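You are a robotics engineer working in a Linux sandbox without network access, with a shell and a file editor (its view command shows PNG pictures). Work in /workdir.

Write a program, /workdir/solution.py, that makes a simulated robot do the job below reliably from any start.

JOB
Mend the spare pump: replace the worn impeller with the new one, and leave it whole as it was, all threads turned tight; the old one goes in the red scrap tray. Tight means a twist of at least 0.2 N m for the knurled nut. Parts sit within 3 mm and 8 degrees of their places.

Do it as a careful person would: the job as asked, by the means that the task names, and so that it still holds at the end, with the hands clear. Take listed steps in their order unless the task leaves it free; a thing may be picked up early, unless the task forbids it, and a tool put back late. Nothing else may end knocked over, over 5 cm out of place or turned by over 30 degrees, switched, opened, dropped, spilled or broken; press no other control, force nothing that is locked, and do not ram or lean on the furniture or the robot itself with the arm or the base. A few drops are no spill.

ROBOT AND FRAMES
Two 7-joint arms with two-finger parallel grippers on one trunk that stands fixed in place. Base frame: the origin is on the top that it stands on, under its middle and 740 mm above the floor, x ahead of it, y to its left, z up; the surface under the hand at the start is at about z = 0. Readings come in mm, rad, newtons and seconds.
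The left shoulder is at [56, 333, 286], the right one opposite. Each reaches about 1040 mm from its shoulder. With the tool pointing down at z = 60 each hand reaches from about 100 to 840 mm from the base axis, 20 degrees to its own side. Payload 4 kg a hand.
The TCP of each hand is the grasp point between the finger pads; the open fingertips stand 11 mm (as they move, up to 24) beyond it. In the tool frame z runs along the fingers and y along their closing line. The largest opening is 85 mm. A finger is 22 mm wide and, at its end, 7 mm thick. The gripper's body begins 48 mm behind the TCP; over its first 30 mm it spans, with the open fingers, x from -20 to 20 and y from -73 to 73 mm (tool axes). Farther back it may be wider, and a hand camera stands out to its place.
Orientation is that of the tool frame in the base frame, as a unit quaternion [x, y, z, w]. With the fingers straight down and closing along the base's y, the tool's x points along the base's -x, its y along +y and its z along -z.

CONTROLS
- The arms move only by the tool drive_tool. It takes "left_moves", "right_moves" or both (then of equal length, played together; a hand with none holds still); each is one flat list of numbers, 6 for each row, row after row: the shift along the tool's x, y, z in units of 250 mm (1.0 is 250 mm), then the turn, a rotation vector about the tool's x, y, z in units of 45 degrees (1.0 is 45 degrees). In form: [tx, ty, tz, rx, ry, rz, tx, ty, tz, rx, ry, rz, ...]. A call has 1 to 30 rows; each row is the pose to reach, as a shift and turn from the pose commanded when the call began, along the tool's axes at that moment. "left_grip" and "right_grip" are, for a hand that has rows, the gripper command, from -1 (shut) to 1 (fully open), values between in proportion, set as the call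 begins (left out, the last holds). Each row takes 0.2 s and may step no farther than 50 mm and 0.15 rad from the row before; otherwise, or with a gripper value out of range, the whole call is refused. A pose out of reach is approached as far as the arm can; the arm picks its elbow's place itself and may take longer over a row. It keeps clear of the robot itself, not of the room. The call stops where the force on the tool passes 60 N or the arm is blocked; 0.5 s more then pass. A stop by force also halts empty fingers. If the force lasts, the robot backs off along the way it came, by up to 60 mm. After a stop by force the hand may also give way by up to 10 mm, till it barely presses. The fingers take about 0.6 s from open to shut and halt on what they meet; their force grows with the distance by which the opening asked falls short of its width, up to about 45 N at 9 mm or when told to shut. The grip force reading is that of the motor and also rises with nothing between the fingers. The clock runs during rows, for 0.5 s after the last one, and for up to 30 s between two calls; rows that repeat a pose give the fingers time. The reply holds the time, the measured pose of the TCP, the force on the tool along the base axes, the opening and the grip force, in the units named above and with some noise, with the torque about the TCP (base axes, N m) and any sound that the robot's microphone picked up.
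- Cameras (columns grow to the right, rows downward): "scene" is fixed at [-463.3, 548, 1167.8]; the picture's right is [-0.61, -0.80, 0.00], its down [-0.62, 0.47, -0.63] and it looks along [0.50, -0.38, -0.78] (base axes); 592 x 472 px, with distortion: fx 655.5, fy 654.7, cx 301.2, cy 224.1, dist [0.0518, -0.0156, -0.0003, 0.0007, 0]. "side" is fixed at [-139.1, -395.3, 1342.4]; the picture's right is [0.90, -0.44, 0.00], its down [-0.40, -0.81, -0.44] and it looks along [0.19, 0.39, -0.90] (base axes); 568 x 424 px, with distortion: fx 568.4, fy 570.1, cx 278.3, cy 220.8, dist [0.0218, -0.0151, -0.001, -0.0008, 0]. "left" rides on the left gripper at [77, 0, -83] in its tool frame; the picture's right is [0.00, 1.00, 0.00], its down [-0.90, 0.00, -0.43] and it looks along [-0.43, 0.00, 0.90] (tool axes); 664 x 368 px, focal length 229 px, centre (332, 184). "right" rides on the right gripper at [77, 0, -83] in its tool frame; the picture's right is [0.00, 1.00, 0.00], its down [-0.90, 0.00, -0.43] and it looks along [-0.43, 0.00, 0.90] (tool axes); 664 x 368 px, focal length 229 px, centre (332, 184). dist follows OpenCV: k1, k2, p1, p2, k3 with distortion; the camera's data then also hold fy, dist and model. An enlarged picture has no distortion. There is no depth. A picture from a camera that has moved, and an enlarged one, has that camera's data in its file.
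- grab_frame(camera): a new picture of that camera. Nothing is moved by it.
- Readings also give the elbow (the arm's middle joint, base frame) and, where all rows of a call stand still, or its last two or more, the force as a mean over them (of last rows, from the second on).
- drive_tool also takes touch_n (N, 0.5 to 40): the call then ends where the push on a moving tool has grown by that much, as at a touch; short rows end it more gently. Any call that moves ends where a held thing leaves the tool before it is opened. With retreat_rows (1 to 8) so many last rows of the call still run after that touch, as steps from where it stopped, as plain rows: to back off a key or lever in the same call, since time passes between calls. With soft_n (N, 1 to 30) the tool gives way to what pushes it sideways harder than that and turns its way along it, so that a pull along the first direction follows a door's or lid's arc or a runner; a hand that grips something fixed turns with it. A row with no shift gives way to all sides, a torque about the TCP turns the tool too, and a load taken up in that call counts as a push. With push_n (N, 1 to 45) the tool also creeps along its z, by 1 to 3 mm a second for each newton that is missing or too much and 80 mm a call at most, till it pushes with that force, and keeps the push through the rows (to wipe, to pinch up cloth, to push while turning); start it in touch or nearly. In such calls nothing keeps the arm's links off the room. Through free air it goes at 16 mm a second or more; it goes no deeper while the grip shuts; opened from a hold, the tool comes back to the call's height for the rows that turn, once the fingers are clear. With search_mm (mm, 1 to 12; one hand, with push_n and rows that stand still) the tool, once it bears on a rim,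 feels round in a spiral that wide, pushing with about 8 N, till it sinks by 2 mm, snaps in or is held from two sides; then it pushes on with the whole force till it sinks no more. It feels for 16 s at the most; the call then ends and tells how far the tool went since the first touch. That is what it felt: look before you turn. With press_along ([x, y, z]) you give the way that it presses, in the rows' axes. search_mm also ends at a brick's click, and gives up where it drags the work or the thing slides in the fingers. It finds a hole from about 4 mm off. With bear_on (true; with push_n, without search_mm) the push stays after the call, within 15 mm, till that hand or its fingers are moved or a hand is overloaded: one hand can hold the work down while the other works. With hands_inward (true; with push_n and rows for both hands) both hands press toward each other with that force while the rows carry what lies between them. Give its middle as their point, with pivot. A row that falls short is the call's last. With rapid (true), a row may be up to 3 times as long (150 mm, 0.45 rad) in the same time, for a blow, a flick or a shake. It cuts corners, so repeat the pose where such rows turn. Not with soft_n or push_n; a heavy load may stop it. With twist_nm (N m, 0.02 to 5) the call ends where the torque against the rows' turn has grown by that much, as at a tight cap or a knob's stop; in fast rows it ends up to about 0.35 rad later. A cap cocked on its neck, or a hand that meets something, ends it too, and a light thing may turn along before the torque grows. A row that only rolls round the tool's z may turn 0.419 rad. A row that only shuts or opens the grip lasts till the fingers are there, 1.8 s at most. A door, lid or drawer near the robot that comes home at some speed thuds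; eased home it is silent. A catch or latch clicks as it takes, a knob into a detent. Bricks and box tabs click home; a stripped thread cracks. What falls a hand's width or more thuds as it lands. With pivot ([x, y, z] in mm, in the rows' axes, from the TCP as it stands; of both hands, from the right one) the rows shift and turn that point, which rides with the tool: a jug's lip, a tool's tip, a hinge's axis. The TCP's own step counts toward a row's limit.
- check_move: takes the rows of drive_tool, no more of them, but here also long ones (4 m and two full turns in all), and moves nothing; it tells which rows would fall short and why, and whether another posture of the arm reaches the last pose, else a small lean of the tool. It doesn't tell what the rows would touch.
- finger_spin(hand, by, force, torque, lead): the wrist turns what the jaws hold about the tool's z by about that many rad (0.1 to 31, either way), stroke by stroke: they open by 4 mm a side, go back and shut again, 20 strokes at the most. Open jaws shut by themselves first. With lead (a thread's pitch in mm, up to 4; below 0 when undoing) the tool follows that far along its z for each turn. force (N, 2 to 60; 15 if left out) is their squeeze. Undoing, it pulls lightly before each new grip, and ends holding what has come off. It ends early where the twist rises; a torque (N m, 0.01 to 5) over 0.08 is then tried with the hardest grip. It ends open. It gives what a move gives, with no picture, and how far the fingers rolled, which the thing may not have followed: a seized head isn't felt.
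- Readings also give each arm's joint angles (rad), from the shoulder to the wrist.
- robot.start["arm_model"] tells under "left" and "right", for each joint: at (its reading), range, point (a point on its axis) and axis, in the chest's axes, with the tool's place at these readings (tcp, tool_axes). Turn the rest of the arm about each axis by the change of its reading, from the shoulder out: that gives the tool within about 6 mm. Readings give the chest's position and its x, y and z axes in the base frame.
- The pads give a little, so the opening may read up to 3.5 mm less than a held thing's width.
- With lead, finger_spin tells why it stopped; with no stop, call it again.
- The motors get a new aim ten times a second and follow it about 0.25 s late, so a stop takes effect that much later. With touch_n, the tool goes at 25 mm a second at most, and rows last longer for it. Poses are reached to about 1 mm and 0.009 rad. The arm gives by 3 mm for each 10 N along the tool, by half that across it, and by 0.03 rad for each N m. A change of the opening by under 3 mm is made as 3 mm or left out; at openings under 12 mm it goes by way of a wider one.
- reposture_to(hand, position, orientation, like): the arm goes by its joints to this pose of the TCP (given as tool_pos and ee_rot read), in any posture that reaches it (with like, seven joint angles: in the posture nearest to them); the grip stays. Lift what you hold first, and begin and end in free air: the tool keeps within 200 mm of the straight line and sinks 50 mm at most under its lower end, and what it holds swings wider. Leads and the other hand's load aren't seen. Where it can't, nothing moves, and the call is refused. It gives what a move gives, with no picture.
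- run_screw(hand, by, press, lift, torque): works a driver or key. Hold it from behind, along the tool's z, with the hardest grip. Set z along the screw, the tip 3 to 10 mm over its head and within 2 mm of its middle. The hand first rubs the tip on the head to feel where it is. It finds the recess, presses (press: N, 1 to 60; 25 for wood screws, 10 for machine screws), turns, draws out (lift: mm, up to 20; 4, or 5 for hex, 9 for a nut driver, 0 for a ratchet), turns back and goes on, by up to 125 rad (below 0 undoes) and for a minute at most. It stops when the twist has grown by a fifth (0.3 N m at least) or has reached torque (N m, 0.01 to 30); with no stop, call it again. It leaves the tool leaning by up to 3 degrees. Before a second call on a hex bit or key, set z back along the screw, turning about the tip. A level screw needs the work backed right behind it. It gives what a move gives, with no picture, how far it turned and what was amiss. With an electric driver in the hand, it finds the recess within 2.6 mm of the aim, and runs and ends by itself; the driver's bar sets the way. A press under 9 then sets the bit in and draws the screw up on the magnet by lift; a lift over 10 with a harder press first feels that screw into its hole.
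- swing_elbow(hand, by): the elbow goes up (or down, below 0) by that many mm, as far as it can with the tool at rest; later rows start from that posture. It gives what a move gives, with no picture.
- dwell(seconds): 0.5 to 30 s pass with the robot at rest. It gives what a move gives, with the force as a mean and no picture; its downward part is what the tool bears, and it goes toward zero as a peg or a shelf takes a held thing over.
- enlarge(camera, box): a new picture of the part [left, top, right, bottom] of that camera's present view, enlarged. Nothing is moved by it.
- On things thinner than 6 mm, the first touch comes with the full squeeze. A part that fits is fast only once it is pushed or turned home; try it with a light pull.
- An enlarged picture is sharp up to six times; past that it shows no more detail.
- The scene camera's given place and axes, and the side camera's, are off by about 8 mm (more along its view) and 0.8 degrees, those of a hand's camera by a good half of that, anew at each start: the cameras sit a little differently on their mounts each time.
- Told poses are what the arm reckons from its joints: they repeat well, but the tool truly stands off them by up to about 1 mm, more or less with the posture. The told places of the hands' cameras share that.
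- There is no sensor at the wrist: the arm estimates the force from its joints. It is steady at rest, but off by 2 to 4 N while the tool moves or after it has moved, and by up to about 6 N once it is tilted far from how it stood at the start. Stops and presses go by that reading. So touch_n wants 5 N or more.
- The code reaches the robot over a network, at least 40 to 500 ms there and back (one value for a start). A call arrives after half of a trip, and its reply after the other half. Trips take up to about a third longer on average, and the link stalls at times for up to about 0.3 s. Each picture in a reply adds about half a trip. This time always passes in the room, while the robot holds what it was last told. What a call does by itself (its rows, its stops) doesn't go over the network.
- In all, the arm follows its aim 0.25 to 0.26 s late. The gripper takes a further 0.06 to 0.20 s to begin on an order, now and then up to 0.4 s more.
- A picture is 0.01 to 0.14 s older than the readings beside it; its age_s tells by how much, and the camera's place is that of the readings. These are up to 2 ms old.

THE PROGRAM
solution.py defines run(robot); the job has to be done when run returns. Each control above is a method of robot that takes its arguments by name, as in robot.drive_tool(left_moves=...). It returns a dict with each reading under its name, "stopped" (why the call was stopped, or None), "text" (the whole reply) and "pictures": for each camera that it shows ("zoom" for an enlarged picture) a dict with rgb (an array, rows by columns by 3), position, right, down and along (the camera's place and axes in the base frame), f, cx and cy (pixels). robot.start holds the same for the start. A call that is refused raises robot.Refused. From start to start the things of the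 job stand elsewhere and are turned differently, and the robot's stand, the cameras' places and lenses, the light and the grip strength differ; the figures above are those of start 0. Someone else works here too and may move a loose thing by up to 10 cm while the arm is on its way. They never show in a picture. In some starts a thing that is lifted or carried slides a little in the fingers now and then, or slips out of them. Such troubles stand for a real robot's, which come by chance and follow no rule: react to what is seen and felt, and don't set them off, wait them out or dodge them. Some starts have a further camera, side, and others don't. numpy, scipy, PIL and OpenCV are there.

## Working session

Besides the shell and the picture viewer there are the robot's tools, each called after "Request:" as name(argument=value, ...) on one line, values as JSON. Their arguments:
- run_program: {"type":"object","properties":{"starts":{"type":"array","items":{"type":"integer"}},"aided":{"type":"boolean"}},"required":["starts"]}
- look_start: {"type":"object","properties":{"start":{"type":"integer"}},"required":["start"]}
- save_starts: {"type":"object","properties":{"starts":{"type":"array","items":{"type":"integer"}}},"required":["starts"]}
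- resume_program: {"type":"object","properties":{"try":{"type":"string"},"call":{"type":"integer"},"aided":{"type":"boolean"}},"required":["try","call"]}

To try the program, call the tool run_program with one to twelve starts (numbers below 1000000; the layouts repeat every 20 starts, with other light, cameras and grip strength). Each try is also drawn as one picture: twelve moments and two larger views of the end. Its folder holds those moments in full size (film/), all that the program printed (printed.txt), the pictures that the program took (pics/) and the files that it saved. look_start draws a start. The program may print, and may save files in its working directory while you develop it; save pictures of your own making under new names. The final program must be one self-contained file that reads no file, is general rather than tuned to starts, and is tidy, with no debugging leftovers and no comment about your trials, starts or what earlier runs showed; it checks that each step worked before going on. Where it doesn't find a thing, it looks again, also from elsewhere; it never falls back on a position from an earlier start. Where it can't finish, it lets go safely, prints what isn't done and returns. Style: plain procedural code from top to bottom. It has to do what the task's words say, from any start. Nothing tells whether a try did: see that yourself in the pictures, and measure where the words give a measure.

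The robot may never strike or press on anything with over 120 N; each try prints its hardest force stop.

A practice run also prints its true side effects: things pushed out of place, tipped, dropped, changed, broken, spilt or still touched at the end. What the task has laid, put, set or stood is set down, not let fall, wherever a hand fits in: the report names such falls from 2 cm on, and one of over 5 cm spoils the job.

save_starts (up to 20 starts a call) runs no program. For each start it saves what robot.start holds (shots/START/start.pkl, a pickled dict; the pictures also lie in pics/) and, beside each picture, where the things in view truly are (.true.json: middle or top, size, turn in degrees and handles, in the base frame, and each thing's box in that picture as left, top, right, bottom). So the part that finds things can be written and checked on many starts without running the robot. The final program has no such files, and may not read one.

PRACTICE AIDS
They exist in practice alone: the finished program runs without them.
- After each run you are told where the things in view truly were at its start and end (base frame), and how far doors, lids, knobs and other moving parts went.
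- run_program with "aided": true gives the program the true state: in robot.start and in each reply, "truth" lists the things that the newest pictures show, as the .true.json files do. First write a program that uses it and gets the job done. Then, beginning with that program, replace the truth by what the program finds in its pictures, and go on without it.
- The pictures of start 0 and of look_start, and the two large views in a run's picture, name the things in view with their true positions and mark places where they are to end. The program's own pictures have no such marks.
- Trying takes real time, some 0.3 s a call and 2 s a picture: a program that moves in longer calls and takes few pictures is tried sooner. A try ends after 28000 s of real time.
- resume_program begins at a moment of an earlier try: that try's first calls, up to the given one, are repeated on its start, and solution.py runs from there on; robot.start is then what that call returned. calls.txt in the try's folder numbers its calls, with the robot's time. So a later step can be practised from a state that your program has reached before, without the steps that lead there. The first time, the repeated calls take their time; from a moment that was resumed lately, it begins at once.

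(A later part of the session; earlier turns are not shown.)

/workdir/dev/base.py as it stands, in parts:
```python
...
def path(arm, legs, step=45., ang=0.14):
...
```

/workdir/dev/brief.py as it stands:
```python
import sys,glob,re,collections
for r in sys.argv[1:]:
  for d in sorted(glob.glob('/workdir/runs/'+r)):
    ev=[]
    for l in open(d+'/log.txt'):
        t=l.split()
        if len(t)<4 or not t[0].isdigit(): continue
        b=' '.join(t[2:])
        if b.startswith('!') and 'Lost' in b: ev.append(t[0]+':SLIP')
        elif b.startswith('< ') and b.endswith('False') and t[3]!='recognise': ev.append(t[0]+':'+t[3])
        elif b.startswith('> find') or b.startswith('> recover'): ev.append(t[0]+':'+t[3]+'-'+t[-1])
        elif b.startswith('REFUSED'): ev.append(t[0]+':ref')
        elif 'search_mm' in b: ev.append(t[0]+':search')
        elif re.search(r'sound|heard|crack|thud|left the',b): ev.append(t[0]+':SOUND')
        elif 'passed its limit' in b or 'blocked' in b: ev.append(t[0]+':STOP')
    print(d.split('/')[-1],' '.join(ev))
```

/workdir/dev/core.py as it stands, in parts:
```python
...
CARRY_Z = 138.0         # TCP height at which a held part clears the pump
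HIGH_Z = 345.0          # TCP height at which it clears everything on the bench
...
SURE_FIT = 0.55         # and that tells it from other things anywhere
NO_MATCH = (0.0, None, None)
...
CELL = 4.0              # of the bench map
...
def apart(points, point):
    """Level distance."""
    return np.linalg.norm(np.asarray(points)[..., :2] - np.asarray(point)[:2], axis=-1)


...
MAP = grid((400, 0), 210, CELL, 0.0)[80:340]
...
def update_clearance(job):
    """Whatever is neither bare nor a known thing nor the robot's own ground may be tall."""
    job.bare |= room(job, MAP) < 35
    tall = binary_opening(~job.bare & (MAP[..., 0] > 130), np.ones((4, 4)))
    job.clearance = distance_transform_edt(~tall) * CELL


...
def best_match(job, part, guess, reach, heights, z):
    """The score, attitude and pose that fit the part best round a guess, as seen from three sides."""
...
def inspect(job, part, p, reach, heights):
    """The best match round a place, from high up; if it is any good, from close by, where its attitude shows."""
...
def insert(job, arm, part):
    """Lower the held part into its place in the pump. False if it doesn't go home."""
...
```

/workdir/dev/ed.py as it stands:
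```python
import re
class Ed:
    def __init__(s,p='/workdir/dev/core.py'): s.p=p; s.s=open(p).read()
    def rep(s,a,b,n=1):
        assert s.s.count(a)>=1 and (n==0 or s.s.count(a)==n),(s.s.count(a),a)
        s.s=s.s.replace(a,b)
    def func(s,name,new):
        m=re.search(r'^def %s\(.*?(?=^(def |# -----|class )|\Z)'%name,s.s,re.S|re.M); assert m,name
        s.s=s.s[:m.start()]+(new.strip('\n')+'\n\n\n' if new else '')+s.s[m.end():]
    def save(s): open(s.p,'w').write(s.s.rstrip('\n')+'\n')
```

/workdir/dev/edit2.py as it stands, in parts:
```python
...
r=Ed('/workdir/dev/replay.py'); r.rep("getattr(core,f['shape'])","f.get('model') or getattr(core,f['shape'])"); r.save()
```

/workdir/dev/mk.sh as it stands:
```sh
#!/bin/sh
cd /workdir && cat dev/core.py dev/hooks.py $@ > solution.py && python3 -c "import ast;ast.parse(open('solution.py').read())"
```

```bash
cd /workdir; dev/L 029_start85 485 670 170 'repos\|check\| \. ' | head -50; dev/L 029_start81 490 530 200 | head -24
```

```text
 493 1440.2 fit impeller guess [311.8 -39.7 0.0 53.3] -> [312.8 -42.3 0.0 54.3] score 0.82 err [-0.2 -1.3 0.0 0.3] tilt 0
 496 1446.6 fit impeller guess [312.8 -42.3 0.0 54.3] -> [306.9 -37.1 0.0 30.6] score 0.14 err [-98.1 24.9 0.0 -21.4] tilt 0
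 497 1448.7 < grip False
 497 1448.7 > grip right new impeller 0.0 
 501 1451.2 fit impeller guess [312.8 -42.3 0.0 54.3] -> [295.6 -62.2 0.0 81.7] score 0.13 err [102.6 4.8 -4.0 39.7] tilt 0
 501 1451.2 ! grip Lost('the new impeller is not where it was')
 501 1451.2 ! pick_up Lost('the new impeller is not where it was')
 501 1451.2 > recover new impeller
 502 1452.7 > locate new impeller
 512 1480.3 inspect new impeller [312.8 -42.3] 1 -> 0.73 0.0 [405.5 -62.3 -0.0 54.3] true [405.0 -62.0 0.0 52.0] 0 19s
 512 1480.3 inspect new impeller [405.5 -62.3] 3 -> 0.00 None None true None None 0s
 521 1528.2 inspect new impeller [309.4 -39.9] 1 -> 0.72 0.0 [405.3 -62.4 -0.0 54.3] true [405.0 -62.0 0.0 52.0] 0 20s
 521 1528.2 inspect new impeller [405.3 -62.4] 3 -> 0.00 None None true None None 0s
 530 1585.4 inspect new impeller [509.4 -40.1] 1 -> 0.71 0.0 [405.2 -62.9 -0.0 54.3] true [405.0 -62.0 0.0 52.0] 0 20s
 530 1585.4 inspect new impeller [405.2 -62.9] 3 -> 0.00 None None true None None 0s
 540 1631.3 inspect new impeller [ 89.4 -39.8] 1 -> -0.05 0.6 [179.9 -73.4 -0.0 -156.1] true [193.0 -67.0 4.0 -48.0] 0 19s
 550 1679.0 inspect new impeller [ 309.2 -279.9] 1 -> -0.12 0.0 [346.8 -226.6 -0.0 54.3] true [405.0 -62.0 0.0 52.0] 0 19s
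 561 1728.5 inspect new impeller [209.5 200.1] 18 -> 0.15 0.0 [210.1 198.6 32.0 54.3] true [193.0 -67.0 4.0 -48.0] 0 157s
 570 1787.9 inspect new impeller [309.5 200.1] 1 -> -0.03 1.4 [331.5 182.9 0.0 -94.1] true [405.0 -62.0 0.0 52.0] 0 17s
 580 1843.1 inspect new impeller [ 509.2 -280.1] 1 -> 0.23 0.4 [564.3 -275.5 -0.0 140.9] true [405.0 -62.0 0.0 52.0] 0 19s
 580 1843.1 inspect new impeller [ 564.3 -275.5] 3 -> 0.00 None None true None None 0s
 593 1897.7 inspect new impeller [509.5 199.9] 1 -> 0.05 1.9 [403.8 84.7 -0.0 -0.5] true [405.0 -62.0 0.0 52.0] 0 19s
 594 1920.2 inspect new impeller [ 89.2 -279.8] 1 -> 0.00 None None true None None 0s
 604 1944.4 inspect new impeller [ 89.5 200.2] 1 -> -0.01 2.5 [154.4 155.0 -0.0 -10.9] true [193.0 -67.0 4.0 -48.0] 0 25s
 616 2000.6 inspect new impeller [309.7 440.1] 1 -> -0.11 1.4 [433.4 414.3 0.0 101.5] true [405.0 -62.0 0.0 52.0] 0 24s
 625 2061.6 inspect new impeller [509.7 439.9] 1 -> -0.11 1.9 [542.9 347.1 0.0 61.0] true [405.0 -62.0 0.0 52.0] 0 24s
 636 2110.4 inspect new impeller [ 89.7 440.2] 1 -> -0.08 1.9 [81.5 383.3 0.0 92.8] true [193.0 -67.0 4.0 -48.0] 0 25s
 645 2163.6 inspect new impeller [309.8 680.1] 1 -> -0.14 1.9 [245.6 563.9 0.0 -2.0] true [193.0 -67.0 4.0 -48.0] 0 24s
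 654 2224.8 inspect new impeller [509.8 679.9] 1 -> 0.14 0.6 [554.8 599.2 0.0 101.2] true [405.0 -62.0 0.0 52.0] 0 23s
 664 2275.0 inspect new impeller [ 89.8 680.2] 1 -> -0.09 1.4 [125.0 558.2 0.0 -9.4] true [193.0 -67.0 4.0 -48.0] 0 24s
 664 2275.0 ! locate Trouble('the new impeller is nowhere to be seen')
 664 2275.0 ! recover Trouble('the new impeller is nowhere to be seen')
 664 2275.0 ! put_in Trouble('the new impeller is nowhere to be seen')
 490 1249.2 . r repos -> [ 93.6 76.6 138.2] y19.3 F [ 0.9 -1.2 0.6] T-0.03 w32.0 
 492 1261.8 . r repos -> [178.2 60.8 137.9] y139.1 F [-0.5 -1.0 0.3] T0.04 w32.0 
 493 1261.8 inspect worn impeller [140.7 93.8] 3 -> 0.63 2.5 [141.3 93.2 0.0 58.8] true [145.0 99.0 -18.0 -66.0] 140 12s
 494 1280.6 . r repos -> [168.4 249.6 345.1] y-100.6 F [-1.1 -1.1 1.4] T0.00 w32.0 
 497 1287.9 . r repos -> [112.7 184.0 345.2] y19.8 F [-0.2 -1.3 0.5] T-0.07 w32.0 
 500 1301.0 . r repos -> [196.8 168.3 345.0] y139.4 F [ 0.0 -1.5 1.1] T0.04 w32.0 
 502 1301.0 inspect worn impeller [159.3 201.0] 18 -> 0.36 1.9 [87.4 271.4 4.0 -102.1] true [51.0 122.0 0.0 -76.0] 0 161s
 502 1301.0 REFUSED reposture_to it found no way there; nothing moved {'hand': 'right', 'position': [89.72396367921237, 321.36986677529114, 140.00000162955683]}
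 502 1301.0 REFUSED reposture_to it found no way there; nothing moved {'hand': 'right', 'position': [43.17840030152699, 248.17327496356017, 140.00000162955683]}
 502 1301.0 REFUSED reposture_to it found no way there; nothing moved {'hand': 'right', 'position': [129.4096009802426, 244.2382862455861, 140.00000162955683]}
 502 1301.0 REFUSED reposture_to it found no way there; nothing moved {'hand': 'right', 'position': [45.25271402412376, 298.2516333943396, 140.00000162955683]}
 502 1301.0 REFUSED reposture_to it found no way there; nothing moved {'hand': 'right', 'position': [131.90486254048972, 294.2974355620429, 140.00000162955683]}
 502 1301.0 inspect worn impeller [ 87.4 271.4] 5 -> 0.00 None None true None None 0s
 502 1301.0 > turn_up worn impeller
 502 1301.0 > free_place worn impeller 
 502 1301.0 ! free_place Barred('there is no free place for the worn impeller')
 502 1301.0 > free_place worn impeller 
 503 1349.4 . r repos -> [ 115.4 -127.7 469.8] y-105.4 F [ 0.9 -1.2 0.6] T0.01 w32.0 
 504 1356.2 . r repos -> [ 164.4 -511.7 469.6] y120.0 F [ 2.2 -2.1 1.4] T0.03 w32.0 
 505 1358.8 . l repos -> [232.8 381.4 444.9] y-163.4 F [ 0.6 1.7 -0.6] T-0.20 w85.3 
 506 1362.4 . l repos -> [184.3 199.8 419.9] y133.8 F [1.2 0.9 0.3] T-0.21 w85.3 
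 507 1364.3 . l repos -> [176.5 62.6 394.3] y113.5 F [1.0 2.9 1.0] T-0.01 w85.3 
 508 1366.0 . l repos -> [179.6 -86.4 369.8] y106.3 F [1.0 0.9 0.9] T-0.09 w85.3 
 509 1368.3 . l repos -> [ 183.9 -236.1 344.6] y102.6 F [0.7 1.6 0.2] T-0.04 w85.3 
```

```bash
cd /workdir; python3 dev/t_lane.py 029_start85 029_start81; python3 - <<'E'
import cv2,numpy as np,glob
a=cv2.imread('/workdir/view/s.png'); fs=sorted(glob.glob('/workdir/runs/029_start85/film/*')); print(fs[-3:])
b=cv2.imread(fs[-2]); c=cv2.imread(sorted(glob.glob('/workdir/runs/029_start81/film/*'))[-2])
h=420; r=lambda i: cv2.resize(i,(int(i.shape[1]*h/i.shape[0]),h))
top=np.hstack([r(b),r(c)]); a=cv2.resize(a,(top.shape[1],int(a.shape[0]*top.shape[1]/a.shape[1])))
cv2.imwrite('/workdir/view/s.png',np.vstack([top,a]))
E
```

```text
029_start85 left 433.0 14768 True
029_start85 right 252.0 9270 True
029_start81 left 267.0 10643 True
029_start81 right 252.0 6290 True
['/workdir/runs/029_start85/film/09_1561s.png', '/workdir/runs/029_start85/film/10_1866s.png', '/workdir/runs/029_start85/film/11_2309s.png']
```

View /workdir/view/s.png

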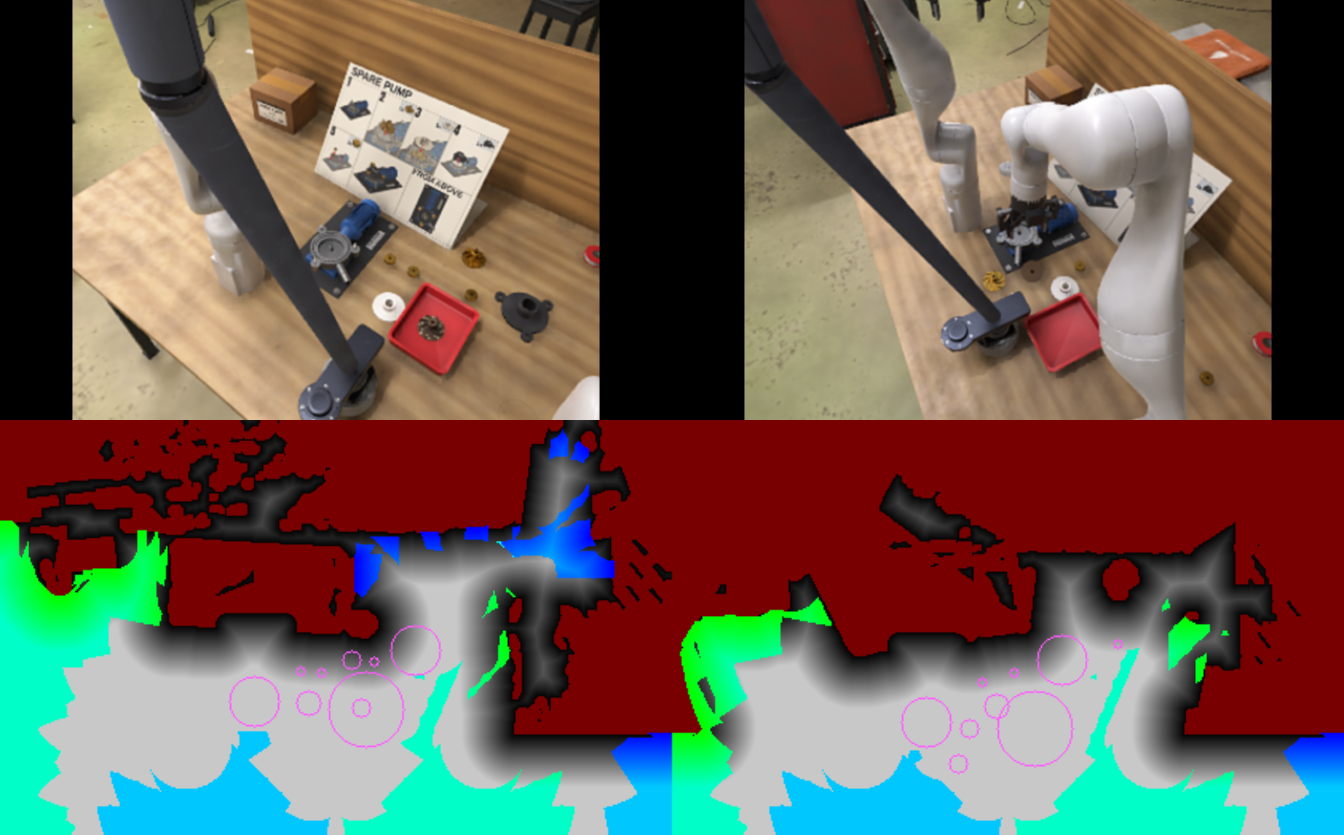

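```bash
cd /workdir; dev/L 029_start81 509 535 200 | grep -v repos | head -24; dev/L 029_start81 509 535 200 | grep repos | tail -n +2 | head -8
```

```text
 510 1368.3 < free_place [184.0 -236.0 0.0 0.0]
 510 1368.3 > grip left worn impeller -0.2 
 512 1374.8 check left hand would fall short: row 3, 4, 5 (row 3: joint 4 at its end (1 is at the shoulder); short by 9.0 mm and 0.0 rad; no clear posture reaches the last pose from here; it does with
 512 1374.8 ! grip Barred('the left hand has no way to the worn impeller')
 512 1374.8 > free_place worn impeller 
 515 1386.8 < free_place [432.0 -164.0 0.0 0.0]
 515 1386.8 > grip right worn impeller 0.2 
 524 1411.4 . r - {'right_grip': 0.65} -> [141.7 94.3 137.7] y58.6 F [ 0.8 -2.4 2.0] T-0.09 w70.7 
 525 1411.4 fit impeller/2.5 guess [141.3 93.2 0.0 58.8] -> [141.3 93.6 0.0 58.4] score 0.64 err [-3.7 -5.4 18.0 124.4] tilt 140
 526 1416.4 . r drive [-21.3 0.2 103.6 0.0] {'touch_n': 10} -> [141.4 95.6 59.0] y58.8 F [ 0.8 -0.6 4.2] T-0.06 w71.1 STOP3 touch
 527 1417.5 . r drive [ 15.5 1.0 -77.5 0.1] -> [141.2 95.6 137.7] y58.9 F [ 0.0 -1.1 0.7] T-0.15 w70.7 
 527 1417.5 < grip False
 528 1418.3 . r - {'right_grip': 0.65} -> [141.2 95.7 137.5] y58.9 F [ 0.0 -1.6 0.4] T-0.13 w70.7 
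 528 1418.3 > locate worn impeller
 511 1374.8 . l repos -> [142.1 94.5 137.6] y-121.2 F [1.8 0.9 0.6] T-0.16 w85.3 
 513 1380.1 . l repos -> [142.6 95.0 345.5] y-121.1 F [ 0.9 1.1 -0.8] T-0.40 w85.3 
 514 1386.8 . l repos -> [ 419.4 -170.4 344.9] y125.7 F [0.8 0.9 0.4] T-0.09 w85.3 
 516 1390.9 . l repos -> [182.4 159.7 469.7] y125.7 F [1.6 1.5 0.8] T-0.24 w85.3 
 517 1396.7 . l repos -> [164.6 511.9 469.8] y-119.7 F [1.3 0.0 0.7] T-0.30 w85.3 
 518 1399.4 . r repos -> [ 213.9 -423.1 403.1] y-179.1 F [ 0.6 -1.1 1.3] T0.04 w32.0 
 519 1403.1 . r repos -> [ 212.3 -233.8 336.7] y-84.0 F [-0.7 -1.6 -0.8] T-0.01 w32.0 
 520 1405.8 . r repos -> [ 151.5 -147.8 270.9] y-20.7 F [ 1.8 -2.1 0.8] T-0.03 w32.0 
```

```bash
cd /workdir/dev; cat > /tmp/e4.py <<'E'
import sys; sys.path.insert(0,'/workdir/dev')
from ed import Ed
e=Ed()
e.func('inspect','''def inspect(job, part, p, reach, heights):
    """The best match round a place, from high up; if it is any good and the hand has room there,
    from close by, where its attitude shows."""
    far = best_match(job, part, np.array([*p[:2], 0, part.pose[3]]), reach, heights, HIGH_Z)
    if far[0] < 0.2:
        return NO_MATCH
    guess, patches = far[2], label(job.clearance == 0)[0]
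    small = np.bincount(patches.ravel())[patches] * CELL ** 2 < 160 ** 2
    job.bare |= small & (apart(MAP, guess) < 200)  # the part itself and other low things
    job.bare |= (apart(MAP, guess) < part.kind.radius + 25) & (far[0] > SURE_FIT)
    update_clearance(job)
    heights = [height for height in range(-4, 5, 2) if guess[2] + height > -1]
    near = best_match(job, part, np.array([*guess[:3], part.pose[3]]), 10, heights, CARRY_Z + guess[2] / 2)
    return far if near is NO_MATCH and far[0] > SURE_FIT else near
''')
e.save()
E
python3 /tmp/e4.py; cd ..; cp dev/core.py solution.py
```

```text
(no output)
```

Request:
run_program(starts=[100,101,102])

```text
start 100: the program ran to its end; ended at 1230 s after 650 calls; force stops 0; side effects: none; picture: runs/030_start100/film.png
truly, at the start (base frame, mm): new impeller middle [49.0, 183.0, 13.0], turned 33.0 degrees; wear plate middle [210.0, 50.0, 53.0], turned -90.0 degrees; pump cover middle [200.0, 50.0, 66.0], turned -90.0 degrees; knurled nut middle [237.0, 3.0, 63.0], turned -90.0 degrees; knurled nut middle [237.0, 97.0, 63.0], turned -90.0 degrees; knurled nut middle [156.0, 50.0, 63.0], turned -90.0 degrees; red scrap tray top [190.0, -220.0, 4.0], turned -90.0 degrees; leaflet middle [499.0, 138.0, 133.0], turned -86.0 degrees; scrap tray middle [190.0, -220.0, 15.0], turned -90.0 degrees; parts box middle [560.0, 490.0, 58.0], turned -85.0 degrees
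truly, at the end (base frame, mm): new impeller middle [210.0, 50.0, 45.0], turned 0.0 degrees; wear plate middle [210.0, 50.0, 53.0], turned -90.0 degrees; pump cover middle [201.0, 50.0, 66.0], turned -90.0 degrees; knurled nut middle [237.0, 3.0, 63.0], turned -3.0 degrees; knurled nut middle [237.0, 97.0, 63.0], turned -4.0 degrees; knurled nut middle [156.0, 50.0, 63.0], turned 18.0 degrees; worn impeller middle [191.0, -222.0, 17.0], turned -105.0 degrees; red scrap tray top [190.0, -220.0, 4.0], turned -90.0 degrees
The pump is mended.

start 101: the program ran to its end; ended at 1360 s after 752 calls; force stops 0; side effects: none; picture: runs/030_start101/film.png
truly, at the start (base frame, mm): new impeller middle [51.0, 122.0, 13.0], turned -166.0 degrees; wear plate middle [160.0, 200.0, 53.0], turned -90.0 degrees; pump cover middle [150.0, 200.0, 66.0], turned -90.0 degrees; knurled nut middle [187.0, 153.0, 63.0], turned -90.0 degrees; knurled nut middle [187.0, 247.0, 63.0], turned -90.0 degrees; knurled nut middle [106.0, 200.0, 63.0], turned -90.0 degrees; worn impeller middle [160.0, 200.0, 45.0], turned -90.0 degrees; red scrap tray top [140.0, -70.0, 4.0], turned -90.0 degrees; parts box middle [510.0, 640.0, 58.0], turned -85.0 degrees; leaflet middle [462.0, 185.0, 133.0], turned -81.0 degrees; scrap tray middle [140.0, -70.0, 15.0], turned -90.0 degrees
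truly, at the end (base frame, mm): new impeller middle [160.0, 200.0, 45.0], turned 179.0 degrees; wear plate middle [161.0, 201.0, 53.0], turned -89.0 degrees; pump cover middle [150.0, 201.0, 66.0], turned -90.0 degrees; knurled nut middle [187.0, 153.0, 63.0], turned 7.0 degrees; knurled nut middle [187.0, 247.0, 63.0], turned -46.0 degrees; knurled nut middle [106.0, 200.0, 63.0], turned -49.0 degrees; worn impeller middle [142.0, -67.0, 17.0], turned -97.0 degrees; red scrap tray top [140.0, -70.0, 4.0], turned -90.0 degrees
The pump is mended.

start 102: the program ran to its end; ended at 1437 s after 745 calls; force stops 0; side effects: none; picture: runs/030_start102/film.png
truly, at the start (base frame, mm): new impeller middle [205.0, 98.0, 13.0], turned -63.0 degrees; wear plate middle [260.0, -200.0, 53.0], turned -90.0 degrees; pump cover middle [250.0, -200.0, 66.0], turned -90.0 degrees; knurled nut middle [287.0, -247.0, 63.0], turned -90.0 degrees; knurled nut middle [287.0, -153.0, 63.0], turned -90.0 degrees; knurled nut middle [206.0, -200.0, 63.0], turned -90.0 degrees; worn impeller middle [260.0, -200.0, 45.0], turned -90.0 degrees; red scrap tray top [240.0, -470.0, 4.0], turned -90.0 degrees; scrap tray middle [240.0, -470.0, 15.0], turned -90.0 degrees; leaflet middle [568.0, -264.0, 133.0], turned -100.0 degrees; parts box middle [610.0, 240.0, 58.0], turned -85.0 degrees
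truly, at the end (base frame, mm): new impeller middle [260.0, -200.0, 45.0], turned -90.0 degrees; wear plate middle [261.0, -200.0, 53.0], turned -90.0 degrees; pump cover middle [251.0, -200.0, 66.0], turned -90.0 degrees; knurled nut middle [287.0, -247.0, 63.0], turned 6.0 degrees; knurled nut middle [287.0, -153.0, 63.0], turned -52.0 degrees; knurled nut middle [206.0, -200.0, 63.0], turned -67.0 degrees; worn impeller middle [249.0, -470.0, 17.0], turned -154.0 degrees; red scrap tray top [240.0, -470.0, 4.0], turned -90.0 degrees
The pump is mended.
```

```bash
cd /workdir; cp dev/core.py dev/core_v7.py; dev/mk.sh
```

```text
(no output)
```

Request:
run_program(starts=[103,104,105,106,107,108,109,110,111,112,113,114], aided=true)

```text
start 103: the program ran to its end; ended at 1461 s after 680 calls; force stops 0; side effects: none; picture: runs/031_start103/film.png
truly, at the start (base frame, mm): new impeller middle [142.0, 188.0, 13.0], turned 124.0 degrees; wear plate middle [210.0, 50.0, 53.0], turned -90.0 degrees; pump cover middle [200.0, 50.0, 66.0], turned -90.0 degrees; knurled nut middle [237.0, 3.0, 63.0], turned -90.0 degrees; knurled nut middle [237.0, 97.0, 63.0], turned -90.0 degrees; knurled nut middle [156.0, 50.0, 63.0], turned -90.0 degrees; red scrap tray top [190.0, -220.0, 4.0], turned -90.0 degrees; leaflet middle [520.0, -39.0, 133.0], turned -90.0 degrees; parts box middle [560.0, 490.0, 58.0], turned -85.0 degrees; scrap tray middle [190.0, -220.0, 15.0], turned -90.0 degrees
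truly, at the end (base frame, mm): new impeller middle [210.0, 50.0, 45.0], turned -180.0 degrees; wear plate middle [210.0, 51.0, 53.0], turned -90.0 degrees; pump cover middle [201.0, 51.0, 66.0], turned -90.0 degrees; knurled nut middle [237.0, 3.0, 63.0], turned 1.0 degrees; knurled nut middle [237.0, 97.0, 63.0], turned -27.0 degrees; knurled nut middle [156.0, 50.0, 63.0], turned 1.0 degrees; worn impeller middle [190.0, -224.0, 17.0], turned -105.0 degrees; red scrap tray top [190.0, -220.0, 4.0], turned -90.0 degrees
The pump is mended.
calls 680 clock 1460.9

start 104: the program ran to its end; ended at 1428 s after 678 calls; force stops 0; side effects: none; picture: runs/031_start104/film.png
truly, at the start (base frame, mm): new impeller middle [321.0, 176.0, 13.0], turned -171.0 degrees; wear plate middle [210.0, 50.0, 53.0], turned -90.0 degrees; pump cover middle [200.0, 50.0, 66.0], turned -90.0 degrees; knurled nut middle [237.0, 3.0, 63.0], turned -90.0 degrees; knurled nut middle [237.0, 97.0, 63.0], turned -90.0 degrees; knurled nut middle [156.0, 50.0, 63.0], turned -90.0 degrees; worn impeller middle [210.0, 50.0, 45.0], turned -90.0 degrees; red scrap tray top [190.0, -220.0, 4.0], turned -90.0 degrees; leaflet middle [502.0, 4.0, 133.0], turned -95.0 degrees; parts box middle [560.0, 490.0, 58.0], turned -85.0 degrees; scrap tray middle [190.0, -220.0, 15.0], turned -90.0 degrees
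truly, at the end (base frame, mm): new impeller middle [211.0, 49.0, 45.0], turned -90.0 degrees; wear plate middle [210.0, 50.0, 53.0], turned -90.0 degrees; pump cover middle [201.0, 49.0, 66.0], turned -90.0 degrees; knurled nut middle [237.0, 3.0, 63.0], turned -6.0 degrees; knurled nut middle [237.0, 97.0, 63.0], turned -38.0 degrees; knurled nut middle [156.0, 50.0, 63.0], turned -4.0 degrees; worn impeller middle [190.0, -222.0, 17.0], turned -105.0 degrees; red scrap tray top [190.0, -220.0, 4.0], turned -90.0 degrees
The pump is mended.
calls 678 clock 1427.5

start 105: the program ran to its end; ended at 1290 s after 674 calls; force stops 0; side effects: none; picture: runs/031_start105/film.png
truly, at the start (base frame, mm): new impeller middle [329.0, 434.0, 13.0], turned -163.0 degrees; wear plate middle [210.0, 200.0, 53.0], turned -90.0 degrees; pump cover middle [200.0, 200.0, 66.0], turned -90.0 degrees; knurled nut middle [237.0, 153.0, 63.0], turned -90.0 degrees; knurled nut middle [237.0, 247.0, 63.0], turned -90.0 degrees; knurled nut middle [156.0, 200.0, 63.0], turned -90.0 degrees; worn impeller middle [210.0, 200.0, 45.0], turned -90.0 degrees; red scrap tray top [190.0, -70.0, 4.0], turned -90.0 degrees; leaflet middle [499.0, 197.0, 133.0], turned -93.0 degrees; scrap tray middle [190.0, -70.0, 15.0], turned -90.0 degrees; parts box middle [560.0, 640.0, 58.0], turned -85.0 degrees
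truly, at the end (base frame, mm): new impeller middle [210.0, 200.0, 45.0], turned 89.0 degrees; wear plate middle [209.0, 200.0, 53.0], turned -87.0 degrees; pump cover middle [200.0, 201.0, 66.0], turned -90.0 degrees; knurled nut middle [237.0, 153.0, 63.0], turned 5.0 degrees; knurled nut middle [237.0, 247.0, 63.0], turned 5.0 degrees; knurled nut middle [156.0, 200.0, 63.0], turned 8.0 degrees; worn impeller middle [190.0, -68.0, 17.0], turned -101.0 degrees; red scrap tray top [190.0, -70.0, 4.0], turned -90.0 degrees
The pump is mended.
calls 674 clock 1289.7

start 106: the program ran to its end; ended at 1232 s after 685 calls; force stops 0; side effects: none; picture: runs/031_start106/film.png
truly, at the start (base frame, mm): new impeller middle [179.0, 196.0, 13.0], turned 90.0 degrees; wear plate middle [210.0, 50.0, 53.0], turned -90.0 degrees; pump cover middle [200.0, 50.0, 66.0], turned -90.0 degrees; knurled nut middle [237.0, 3.0, 63.0], turned -90.0 degrees; knurled nut middle [237.0, 97.0, 63.0], turned -90.0 degrees; knurled nut middle [156.0, 50.0, 63.0], turned -90.0 degrees; worn impeller middle [210.0, 50.0, 45.0], turned -90.0 degrees; red scrap tray top [190.0, -220.0, 4.0], turned -90.0 degrees; leaflet middle [495.0, -69.0, 133.0], turned -96.0 degrees; scrap tray middle [190.0, -220.0, 15.0], turned -90.0 degrees; parts box middle [560.0, 490.0, 58.0], turned -85.0 degrees; thread tape middle [570.0, -430.0, 8.0], turned -90.0 degrees
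truly, at the end (base frame, mm): new impeller middle [210.0, 50.0, 45.0], turned 90.0 degrees; wear plate middle [211.0, 49.0, 53.0], turned -89.0 degrees; pump cover middle [201.0, 49.0, 66.0], turned -90.0 degrees; knurled nut middle [237.0, 3.0, 63.0], turned -5.0 degrees; knurled nut middle [237.0, 97.0, 63.0], turned -39.0 degrees; knurled nut middle [156.0, 50.0, 63.0], turned -2.0 degrees; worn impeller middle [191.0, -222.0, 17.0], turned -105.0 degrees; red scrap tray top [190.0, -220.0, 4.0], turned -90.0 degrees
The pump is mended.
calls 685 clock 1231.8

start 107: the program ran to its end; ended at 1212 s after 679 calls; force stops 0; side effects: none; picture: runs/031_start107/film.png
truly, at the start (base frame, mm): new impeller middle [567.0, 372.0, 13.0], turned -170.0 degrees; wear plate middle [290.0, 134.0, 53.0], turned -135.0 degrees; pump cover middle [283.0, 141.0, 66.0], turned -135.0 degrees; knurled nut middle [276.0, 82.0, 63.0], turned -135.0 degrees; knurled nut middle [342.0, 148.0, 63.0], turned -135.0 degrees; knurled nut middle [252.0, 173.0, 63.0], turned -135.0 degrees; worn impeller middle [290.0, 134.0, 45.0], turned -135.0 degrees; red scrap tray top [209.0, 260.0, 4.0], turned 135.0 degrees; leaflet middle [512.0, -48.0, 133.0], turned -128.0 degrees; scrap tray middle [209.0, 260.0, 15.0], turned 135.0 degrees
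truly, at the end (base frame, mm): new impeller middle [290.0, 134.0, 45.0], turned 135.0 degrees; wear plate middle [290.0, 134.0, 53.0], turned -135.0 degrees; pump cover middle [284.0, 141.0, 66.0], turned -135.0 degrees; knurled nut middle [276.0, 82.0, 63.0], turned -52.0 degrees; knurled nut middle [342.0, 148.0, 63.0], turned -52.0 degrees; knurled nut middle [252.0, 173.0, 63.0], turned -43.0 degrees; worn impeller middle [216.0, 265.0, 17.0], turned -123.0 degrees; red scrap tray top [209.0, 260.0, 4.0], turned 135.0 degrees
The pump is mended.
calls 679 clock 1211.8

start 108: the program ran to its end; ended at 2187 s after 625 calls; force stops 0; side effects: none; picture: runs/031_start108/film.png
truly, at the start (base frame, mm): new impeller middle [120.0, 1.0, 13.0], turned -98.0 degrees; wear plate middle [260.0, -200.0, 53.0], turned -90.0 degrees; pump cover middle [250.0, -200.0, 66.0], turned -90.0 degrees; knurled nut middle [287.0, -247.0, 63.0], turned -90.0 degrees; knurled nut middle [287.0, -153.0, 63.0], turned -90.0 degrees; knurled nut middle [206.0, -200.0, 63.0], turned -90.0 degrees; worn impeller middle [260.0, -200.0, 45.0], turned -90.0 degrees; red scrap tray top [240.0, -470.0, 4.0], turned -90.0 degrees; leaflet middle [562.0, -157.0, 133.0], turned -91.0 degrees; scrap tray middle [240.0, -470.0, 15.0], turned -90.0 degrees; thread tape middle [620.0, -680.0, 8.0], turned -90.0 degrees
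truly, at the end (base frame, mm): new impeller middle [120.0, 1.0, 13.0], turned -98.0 degrees; wear plate middle [280.0, 145.0, 9.0], turned -61.0 degrees; pump cover middle [255.0, -32.0, 18.0], turned -31.0 degrees; knurled nut middle [343.0, 85.0, 8.0], turned 43.0 degrees; knurled nut middle [144.0, -86.0, 8.0], turned 28.0 degrees; knurled nut middle [144.0, -195.0, 8.0], turned 76.0 degrees; worn impeller middle [261.0, -114.0, 15.0], turned 177.0 degrees; red scrap tray top [240.0, -470.0, 4.0], turned -90.0 degrees
Stopped: the worn impeller could not be stood upright
Not done: scrap the worn impeller; put in the new impeller; put back the wear plate and the cover; tighten the nuts
calls 625 clock 2186.5

start 109: the program ran to its end; ended at 1543 s after 762 calls; force stops 0; side effects: none; picture: runs/031_start109/film.png
truly, at the start (base frame, mm): new impeller middle [296.0, 102.0, 13.0], turned 48.0 degrees; wear plate middle [325.0, -170.0, 53.0], turned -45.0 degrees; pump cover middle [318.0, -177.0, 66.0], turned -45.0 degrees; knurled nut middle [377.0, -184.0, 63.0], turned -45.0 degrees; knurled nut middle [311.0, -117.0, 63.0], turned -45.0 degrees; knurled nut middle [287.0, -208.0, 63.0], turned -45.0 degrees; worn impeller middle [325.0, -170.0, 45.0], turned -45.0 degrees; red scrap tray top [502.0, -375.0, 4.0], turned -45.0 degrees; scrap tray middle [502.0, -375.0, 15.0], turned -45.0 degrees; leaflet middle [573.0, -28.0, 133.0], turned -55.0 degrees
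truly, at the end (base frame, mm): new impeller middle [325.0, -169.0, 45.0], turned 45.0 degrees; wear plate middle [326.0, -170.0, 53.0], turned 145.0 degrees; pump cover middle [319.0, -177.0, 66.0], turned -45.0 degrees; knurled nut middle [377.0, -184.0, 63.0], turned 62.0 degrees; knurled nut middle [311.0, -117.0, 63.0], turned 15.0 degrees; knurled nut middle [287.0, -208.0, 63.0], turned -177.0 degrees; worn impeller middle [510.0, -366.0, 17.0], turned -81.0 degrees; red scrap tray top [502.0, -375.0, 4.0], turned -45.0 degrees; parts box middle [262.0, 389.0, 58.0], turned -40.0 degrees
The pump is mended.
calls 762 clock 1542.5

start 110: the program ran to its end; ended at 1329 s after 646 calls; force stops 0; side effects: none; picture: runs/031_start110/film.png
truly, at the start (base frame, mm): new impeller middle [199.0, 274.0, 13.0], turned 133.0 degrees; wear plate middle [210.0, 50.0, 53.0], turned -90.0 degrees; pump cover middle [200.0, 50.0, 66.0], turned -90.0 degrees; knurled nut middle [237.0, 3.0, 63.0], turned -90.0 degrees; knurled nut middle [237.0, 97.0, 63.0], turned -90.0 degrees; knurled nut middle [156.0, 50.0, 63.0], turned -90.0 degrees; worn impeller middle [210.0, 50.0, 45.0], turned -90.0 degrees; red scrap tray top [190.0, -220.0, 4.0], turned -90.0 degrees; leaflet middle [499.0, 160.0, 133.0], turned -90.0 degrees; parts box middle [560.0, 490.0, 58.0], turned -85.0 degrees; scrap tray middle [190.0, -220.0, 15.0], turned -90.0 degrees; thread tape middle [570.0, -430.0, 8.0], turned -90.0 degrees
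truly, at the end (base frame, mm): new impeller middle [210.0, 50.0, 45.0], turned 90.0 degrees; wear plate middle [210.0, 51.0, 53.0], turned -90.0 degrees; pump cover middle [200.0, 50.0, 66.0], turned -90.0 degrees; knurled nut middle [237.0, 3.0, 63.0], turned -109.0 degrees; knurled nut middle [237.0, 97.0, 63.0], turned -5.0 degrees; knurled nut middle [156.0, 50.0, 63.0], turned 13.0 degrees; worn impeller middle [191.0, -222.0, 17.0], turned -104.0 degrees; red scrap tray top [190.0, -220.0, 4.0], turned -90.0 degrees
The pump is mended.
calls 646 clock 1328.7

start 111: the program ran to its end; ended at 1361 s after 742 calls; force stops 0; side effects: none; picture: runs/031_start111/film.png
truly, at the start (base frame, mm): new impeller middle [318.0, 496.0, 13.0], turned -111.0 degrees; wear plate middle [210.0, 250.0, 53.0], turned -90.0 degrees; pump cover middle [200.0, 250.0, 66.0], turned -90.0 degrees; knurled nut middle [237.0, 203.0, 63.0], turned -90.0 degrees; knurled nut middle [237.0, 297.0, 63.0], turned -90.0 degrees; knurled nut middle [156.0, 250.0, 63.0], turned -90.0 degrees; worn impeller middle [210.0, 250.0, 45.0], turned -90.0 degrees; red scrap tray top [190.0, -20.0, 4.0], turned -90.0 degrees; leaflet middle [543.0, 247.0, 133.0], turned -91.0 degrees; parts box middle [560.0, 690.0, 58.0], turned -85.0 degrees; scrap tray middle [190.0, -20.0, 15.0], turned -90.0 degrees
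truly, at the end (base frame, mm): new impeller middle [210.0, 250.0, 45.0], turned 180.0 degrees; wear plate middle [210.0, 250.0, 53.0], turned -90.0 degrees; pump cover middle [201.0, 250.0, 66.0], turned -90.0 degrees; knurled nut middle [237.0, 203.0, 63.0], turned -8.0 degrees; knurled nut middle [237.0, 297.0, 63.0], turned 2.0 degrees; knurled nut middle [156.0, 250.0, 63.0], turned -50.0 degrees; worn impeller middle [189.0, -20.0, 17.0], turned -101.0 degrees; red scrap tray top [190.0, -20.0, 4.0], turned -90.0 degrees
The pump is mended.
calls 741 clock 1360.8

start 112: the program ran to its end; ended at 2064 s after 844 calls; force stops 0; side effects: none; picture: runs/031_start112/film.png
truly, at the start (base frame, mm): new impeller middle [292.0, 443.0, 13.0], turned 56.0 degrees; wear plate middle [210.0, 250.0, 53.0], turned -90.0 degrees; pump cover middle [200.0, 250.0, 66.0], turned -90.0 degrees; knurled nut middle [237.0, 203.0, 63.0], turned -90.0 degrees; knurled nut middle [237.0, 297.0, 63.0], turned -90.0 degrees; knurled nut middle [156.0, 250.0, 63.0], turned -90.0 degrees; worn impeller middle [210.0, 250.0, 45.0], turned -90.0 degrees; red scrap tray top [190.0, -20.0, 4.0], turned -90.0 degrees; leaflet middle [521.0, 168.0, 133.0], turned -93.0 degrees; scrap tray middle [190.0, -20.0, 15.0], turned -90.0 degrees; thread tape middle [570.0, -230.0, 8.0], turned -90.0 degrees; parts box middle [560.0, 690.0, 58.0], turned -85.0 degrees
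truly, at the end (base frame, mm): new impeller middle [210.0, 250.0, 45.0], turned 90.0 degrees; wear plate middle [211.0, 251.0, 53.0], turned -90.0 degrees; pump cover middle [201.0, 250.0, 66.0], turned -90.0 degrees; knurled nut middle [237.0, 203.0, 63.0], turned -1.0 degrees; knurled nut middle [237.0, 297.0, 63.0], turned 6.0 degrees; knurled nut middle [156.0, 250.0, 63.0], turned 69.0 degrees; worn impeller middle [190.0, -18.0, 17.0], turned -98.0 degrees; red scrap tray top [190.0, -20.0, 4.0], turned -90.0 degrees
The pump is mended.
calls 843 clock 2063.4

start 113: the program ran to its end; ended at 1264 s after 652 calls; force stops 0; side effects: none; picture: runs/031_start113/film.png
truly, at the start (base frame, mm): new impeller middle [357.0, 330.0, 13.0], turned 176.0 degrees; wear plate middle [210.0, 50.0, 53.0], turned -90.0 degrees; pump cover middle [200.0, 50.0, 66.0], turned -90.0 degrees; knurled nut middle [237.0, 3.0, 63.0], turned -90.0 degrees; knurled nut middle [237.0, 97.0, 63.0], turned -90.0 degrees; knurled nut middle [156.0, 50.0, 63.0], turned -90.0 degrees; worn impeller middle [210.0, 50.0, 45.0], turned -90.0 degrees; red scrap tray top [190.0, -220.0, 4.0], turned -90.0 degrees; leaflet middle [502.0, 42.0, 133.0], turned -98.0 degrees; parts box middle [560.0, 490.0, 58.0], turned -85.0 degrees; scrap tray middle [190.0, -220.0, 15.0], turned -90.0 degrees; thread tape middle [570.0, -430.0, 8.0], turned -90.0 degrees
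truly, at the end (base frame, mm): new impeller middle [210.0, 50.0, 45.0], turned 90.0 degrees; wear plate middle [210.0, 50.0, 53.0], turned -90.0 degrees; pump cover middle [201.0, 49.0, 66.0], turned -90.0 degrees; knurled nut middle [237.0, 3.0, 63.0], turned -78.0 degrees; knurled nut middle [237.0, 97.0, 63.0], turned 5.0 degrees; knurled nut middle [156.0, 50.0, 63.0], turned 0.0 degrees; worn impeller middle [190.0, -223.0, 17.0], turned -105.0 degrees; red scrap tray top [190.0, -220.0, 4.0], turned -90.0 degrees
The pump is mended.
calls 652 clock 1264.0

start 114: the program ran to its end; ended at 1508 s after 704 calls; force stops 0; side effects: none; picture: runs/031_start114/film.png
truly, at the start (base frame, mm): new impeller middle [266.0, 219.0, 13.0], turned -166.0 degrees; wear plate middle [210.0, 50.0, 53.0], turned -90.0 degrees; pump cover middle [200.0, 50.0, 66.0], turned -90.0 degrees; knurled nut middle [237.0, 3.0, 63.0], turned -90.0 degrees; knurled nut middle [237.0, 97.0, 63.0], turned -90.0 degrees; knurled nut middle [156.0, 50.0, 63.0], turned -90.0 degrees; worn impeller middle [210.0, 50.0, 45.0], turned -90.0 degrees; red scrap tray top [190.0, -220.0, 4.0], turned -90.0 degrees; leaflet middle [500.0, -39.0, 133.0], turned -99.0 degrees; parts box middle [560.0, 490.0, 58.0], turned -85.0 degrees; scrap tray middle [190.0, -220.0, 15.0], turned -90.0 degrees
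truly, at the end (base frame, mm): new impeller middle [210.0, 50.0, 45.0], turned -180.0 degrees; wear plate middle [210.0, 50.0, 53.0], turned -90.0 degrees; pump cover middle [201.0, 50.0, 66.0], turned -90.0 degrees; knurled nut middle [237.0, 3.0, 63.0], turned 5.0 degrees; knurled nut middle [237.0, 97.0, 63.0], turned 12.0 degrees; knurled nut middle [156.0, 50.0, 63.0], turned -2.0 degrees; worn impeller middle [190.0, -221.0, 17.0], turned -105.0 degrees; red scrap tray top [190.0, -220.0, 4.0], turned -90.0 degrees
The pump is mended.
calls 704 clock 1507.7
```

```bash
cd /workdir; python3 dev/drops.py '031_*' | cut -c1-220; python3 dev/brief.py '031_*' | cut -c1-200 | head -60
```

```text
031_start103 The pump is mended.
031_start104 The pump is mended.
   486 nut .75@280,-64,0:0/0
031_start105 The pump is mended.
031_start106 The pump is mended.
031_start107 The pump is mended.
031_start108 Stopped: the worn impeller could not be stood upright
   343 impeller .69@268,-110,0:143/139 miss .68@268,-110,0:143/139 miss .68@268,-110,0:143/139 miss .63@268,-110,0:143/139 miss .67@268,-110,0:143/139 miss .64@268,-110,0:143/139 miss .68@268,-110,0:143/139 miss FAIL Non
031_start109 The pump is mended.
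   324 plate .76@382,-256,0:178/180 .79@155,185,2:0/0
031_start110 The pump is mended.
   260 nut .79@382,152,2:0/0
031_start111 The pump is mended.
   382 impeller .63@328,-210,0:0/0
031_start112 The pump is mended.
   548 nut .62@125,85,0:178/180 .60@97,108,0:178/180 .74@274,126,0:0/0
031_start113 The pump is mended.
031_start114 The pump is mended.
   380 plate .76@121,-80,2:0/0
031_start103 25:find-impeller 76:find-tray 349:find-tray
031_start104 64:find-tray 326:find-tray 349:search 486:SOUND 486:SLIP 486:recover-nut
031_start105 56:find-tray 337:find-tray 412:search
031_start106 25:find-impeller 73:find-tray 338:find-tray
031_start107 25:find-impeller 80:find-tray 361:find-tray
031_start108 28:find-impeller 76:find-tray 343:SOUND 343:SLIP 343:SLIP 343:recover-impeller 385:grip 421:grip 463:grip 506:grip 542:grip 585:grip 621:grip
031_start109 69:find-tray 324:SOUND 324:SLIP 324:recover-plate 438:find-tray
031_start110 64:find-tray 260:SOUND 260:SLIP 260:recover-nut 331:find-tray
031_start111 35:ref 53:find-tray 361:find-tray 382:SOUND 382:SLIP 382:SLIP 382:SLIP 382:recover-impeller 679:search
031_start112 35:ref 53:find-tray 348:find-tray 474:search 548:SOUND 548:SLIP 548:recover-nut 583:SOUND 583:SLIP
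031_start113 64:find-tray 333:find-tray
031_start114 24:find-impeller 72:find-tray 335:find-tray 376:grip 380:SLIP 380:SLIP 380:recover-plate 432:search
```

```bash
cd /workdir; dev/L 031_start108 336 346 200 | head -14; dev/L 031_start108 368 390 200 | grep -v repos | head -24; ls runs/031_start108/pics | awk -F_ '$1>=378 && $1<=386' | head
```

```text
 336 806.3 fit impeller guess [260.0 -201.1 32.0 0.5] -> [259.9 -200.6 32.0 -0.4] score 0.73 err [-0.1 -0.6 -0.0 -0.4] tilt 0
 337 807.9 . l drive [-0.9 -0.4 -0.5 0.0] {'touch_n': 10} -> [ 260.3 -199.8 69.7] y110.9 F [-0.8 0.0 0.5] T-0.10 w31.8 
 338 809.0 . l drive [0.6 0.6 0.2 0.0] {'touch_n': 10} -> [ 259.3 -200.7 69.8] y110.9 F [0.4 0.6 0.4] T-0.11 w31.8 
 339 810.1 . l drive [ 0.1 -0.6 0.3 0.0] {'touch_n': 10} -> [ 260.0 -201.5 69.4] y110.9 F [0.0 2.3 0.3] T-0.05 w31.8 
 340 811.1 . l drive [-0.9 -0.3 -0.1 0.0] {'touch_n': 10} -> [ 260.2 -199.7 69.4] y110.9 F [ 0.7 -0.2 0.7] T0.01 w31.8 
 341 812.6 . l - {'left_grip': -1.0} -> [ 260.0 -199.8 69.4] y110.9 F [ 0.3 -0.1 1.2] T0.00 w15.9 
 341 812.6 < grip True
 341 812.6 > set_down left [176.0 84.0 0.0 0.0]
 342 814.0 . l drive [ 0.0 0.0 -68.5 0.0] -> [ 260.1 -199.7 137.4] y110.9 F [-1.2 0.4 -1.0] T-0.05 w15.9 
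 343 816.5 . l repos -> [226.4 -61.1 146.9] y113.1 F [-1.1 -0.7 -0.6] T0.05 w0.0 stopped (left hand): the held thing left the tool
 343 816.5 ! set_down Lost('the worn impeller slipped out of the fingers')
 343 816.5 ! pick_up Lost('the worn impeller slipped out of the fingers')
 343 816.5 > recover worn impeller
 344 818.0 . l - {'left_grip': -0.25} -> [226.4 -62.6 147.6] y113.1 F [ 0.0 -0.4 0.0] T-0.02 w31.8 
 368 929.3 inspect worn impeller [ 260.2 -201.1] 18 -> 0.22 1.4 [270.8 -131.5 32.0 -113.7] true [261.0 -114.0 -19.0 -93.0] 139 144s
 374 987.6 inspect worn impeller [ 270.8 -131.5] 5 -> 0.29 1.4 [271.7 -128.7 32.0 -79.4] true [261.0 -114.0 -19.0 -93.0] 139 12s
 374 987.6 > turn_up worn impeller
 374 987.6 > free_place worn impeller 
 377 1013.4 < free_place [392.0 152.0 0.0 0.0]
 377 1013.4 > grip left worn impeller -0.2
 382 1024.1 . l - {'left_grip': 0.65} -> [ 266.4 -111.1 137.7] y38.4 F [-0.7 0.6 -1.5] T0.00 w70.7 
 383 1024.1 fit impeller/2.5 guess [267.6 -109.8 -0.0 -141.6] -> [268.1 -109.8 -0.0 -142.0] score 0.63 err [7.1 4.2 19.0 -49.0] tilt 139
 384 1029.2 . l drive [ 20.7 -0.3 103.7 0.0] {'touch_n': 10} -> [ 267.3 -110.8 65.2] y38.4 F [0.5 1.5 0.3] T-0.04 w71.0 STOP3 touch
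 385 1030.8 . l drive [-14.0 -0.4 -71.4 0.1] -> [ 266.1 -111.4 137.8] y38.3 F [-1.2 1.4 -1.7] T-0.11 w70.7 
 385 1030.8 < grip False
 386 1031.9 . l - {'left_grip': 0.65} -> [ 266.1 -111.1 137.3] y38.3 F [-1.3 1.4 -1.8] T-0.11 w70.7 
 386 1031.9 > locate worn impeller
380_zoom.json
380_zoom.png
382_zoom.json
382_zoom.png
```

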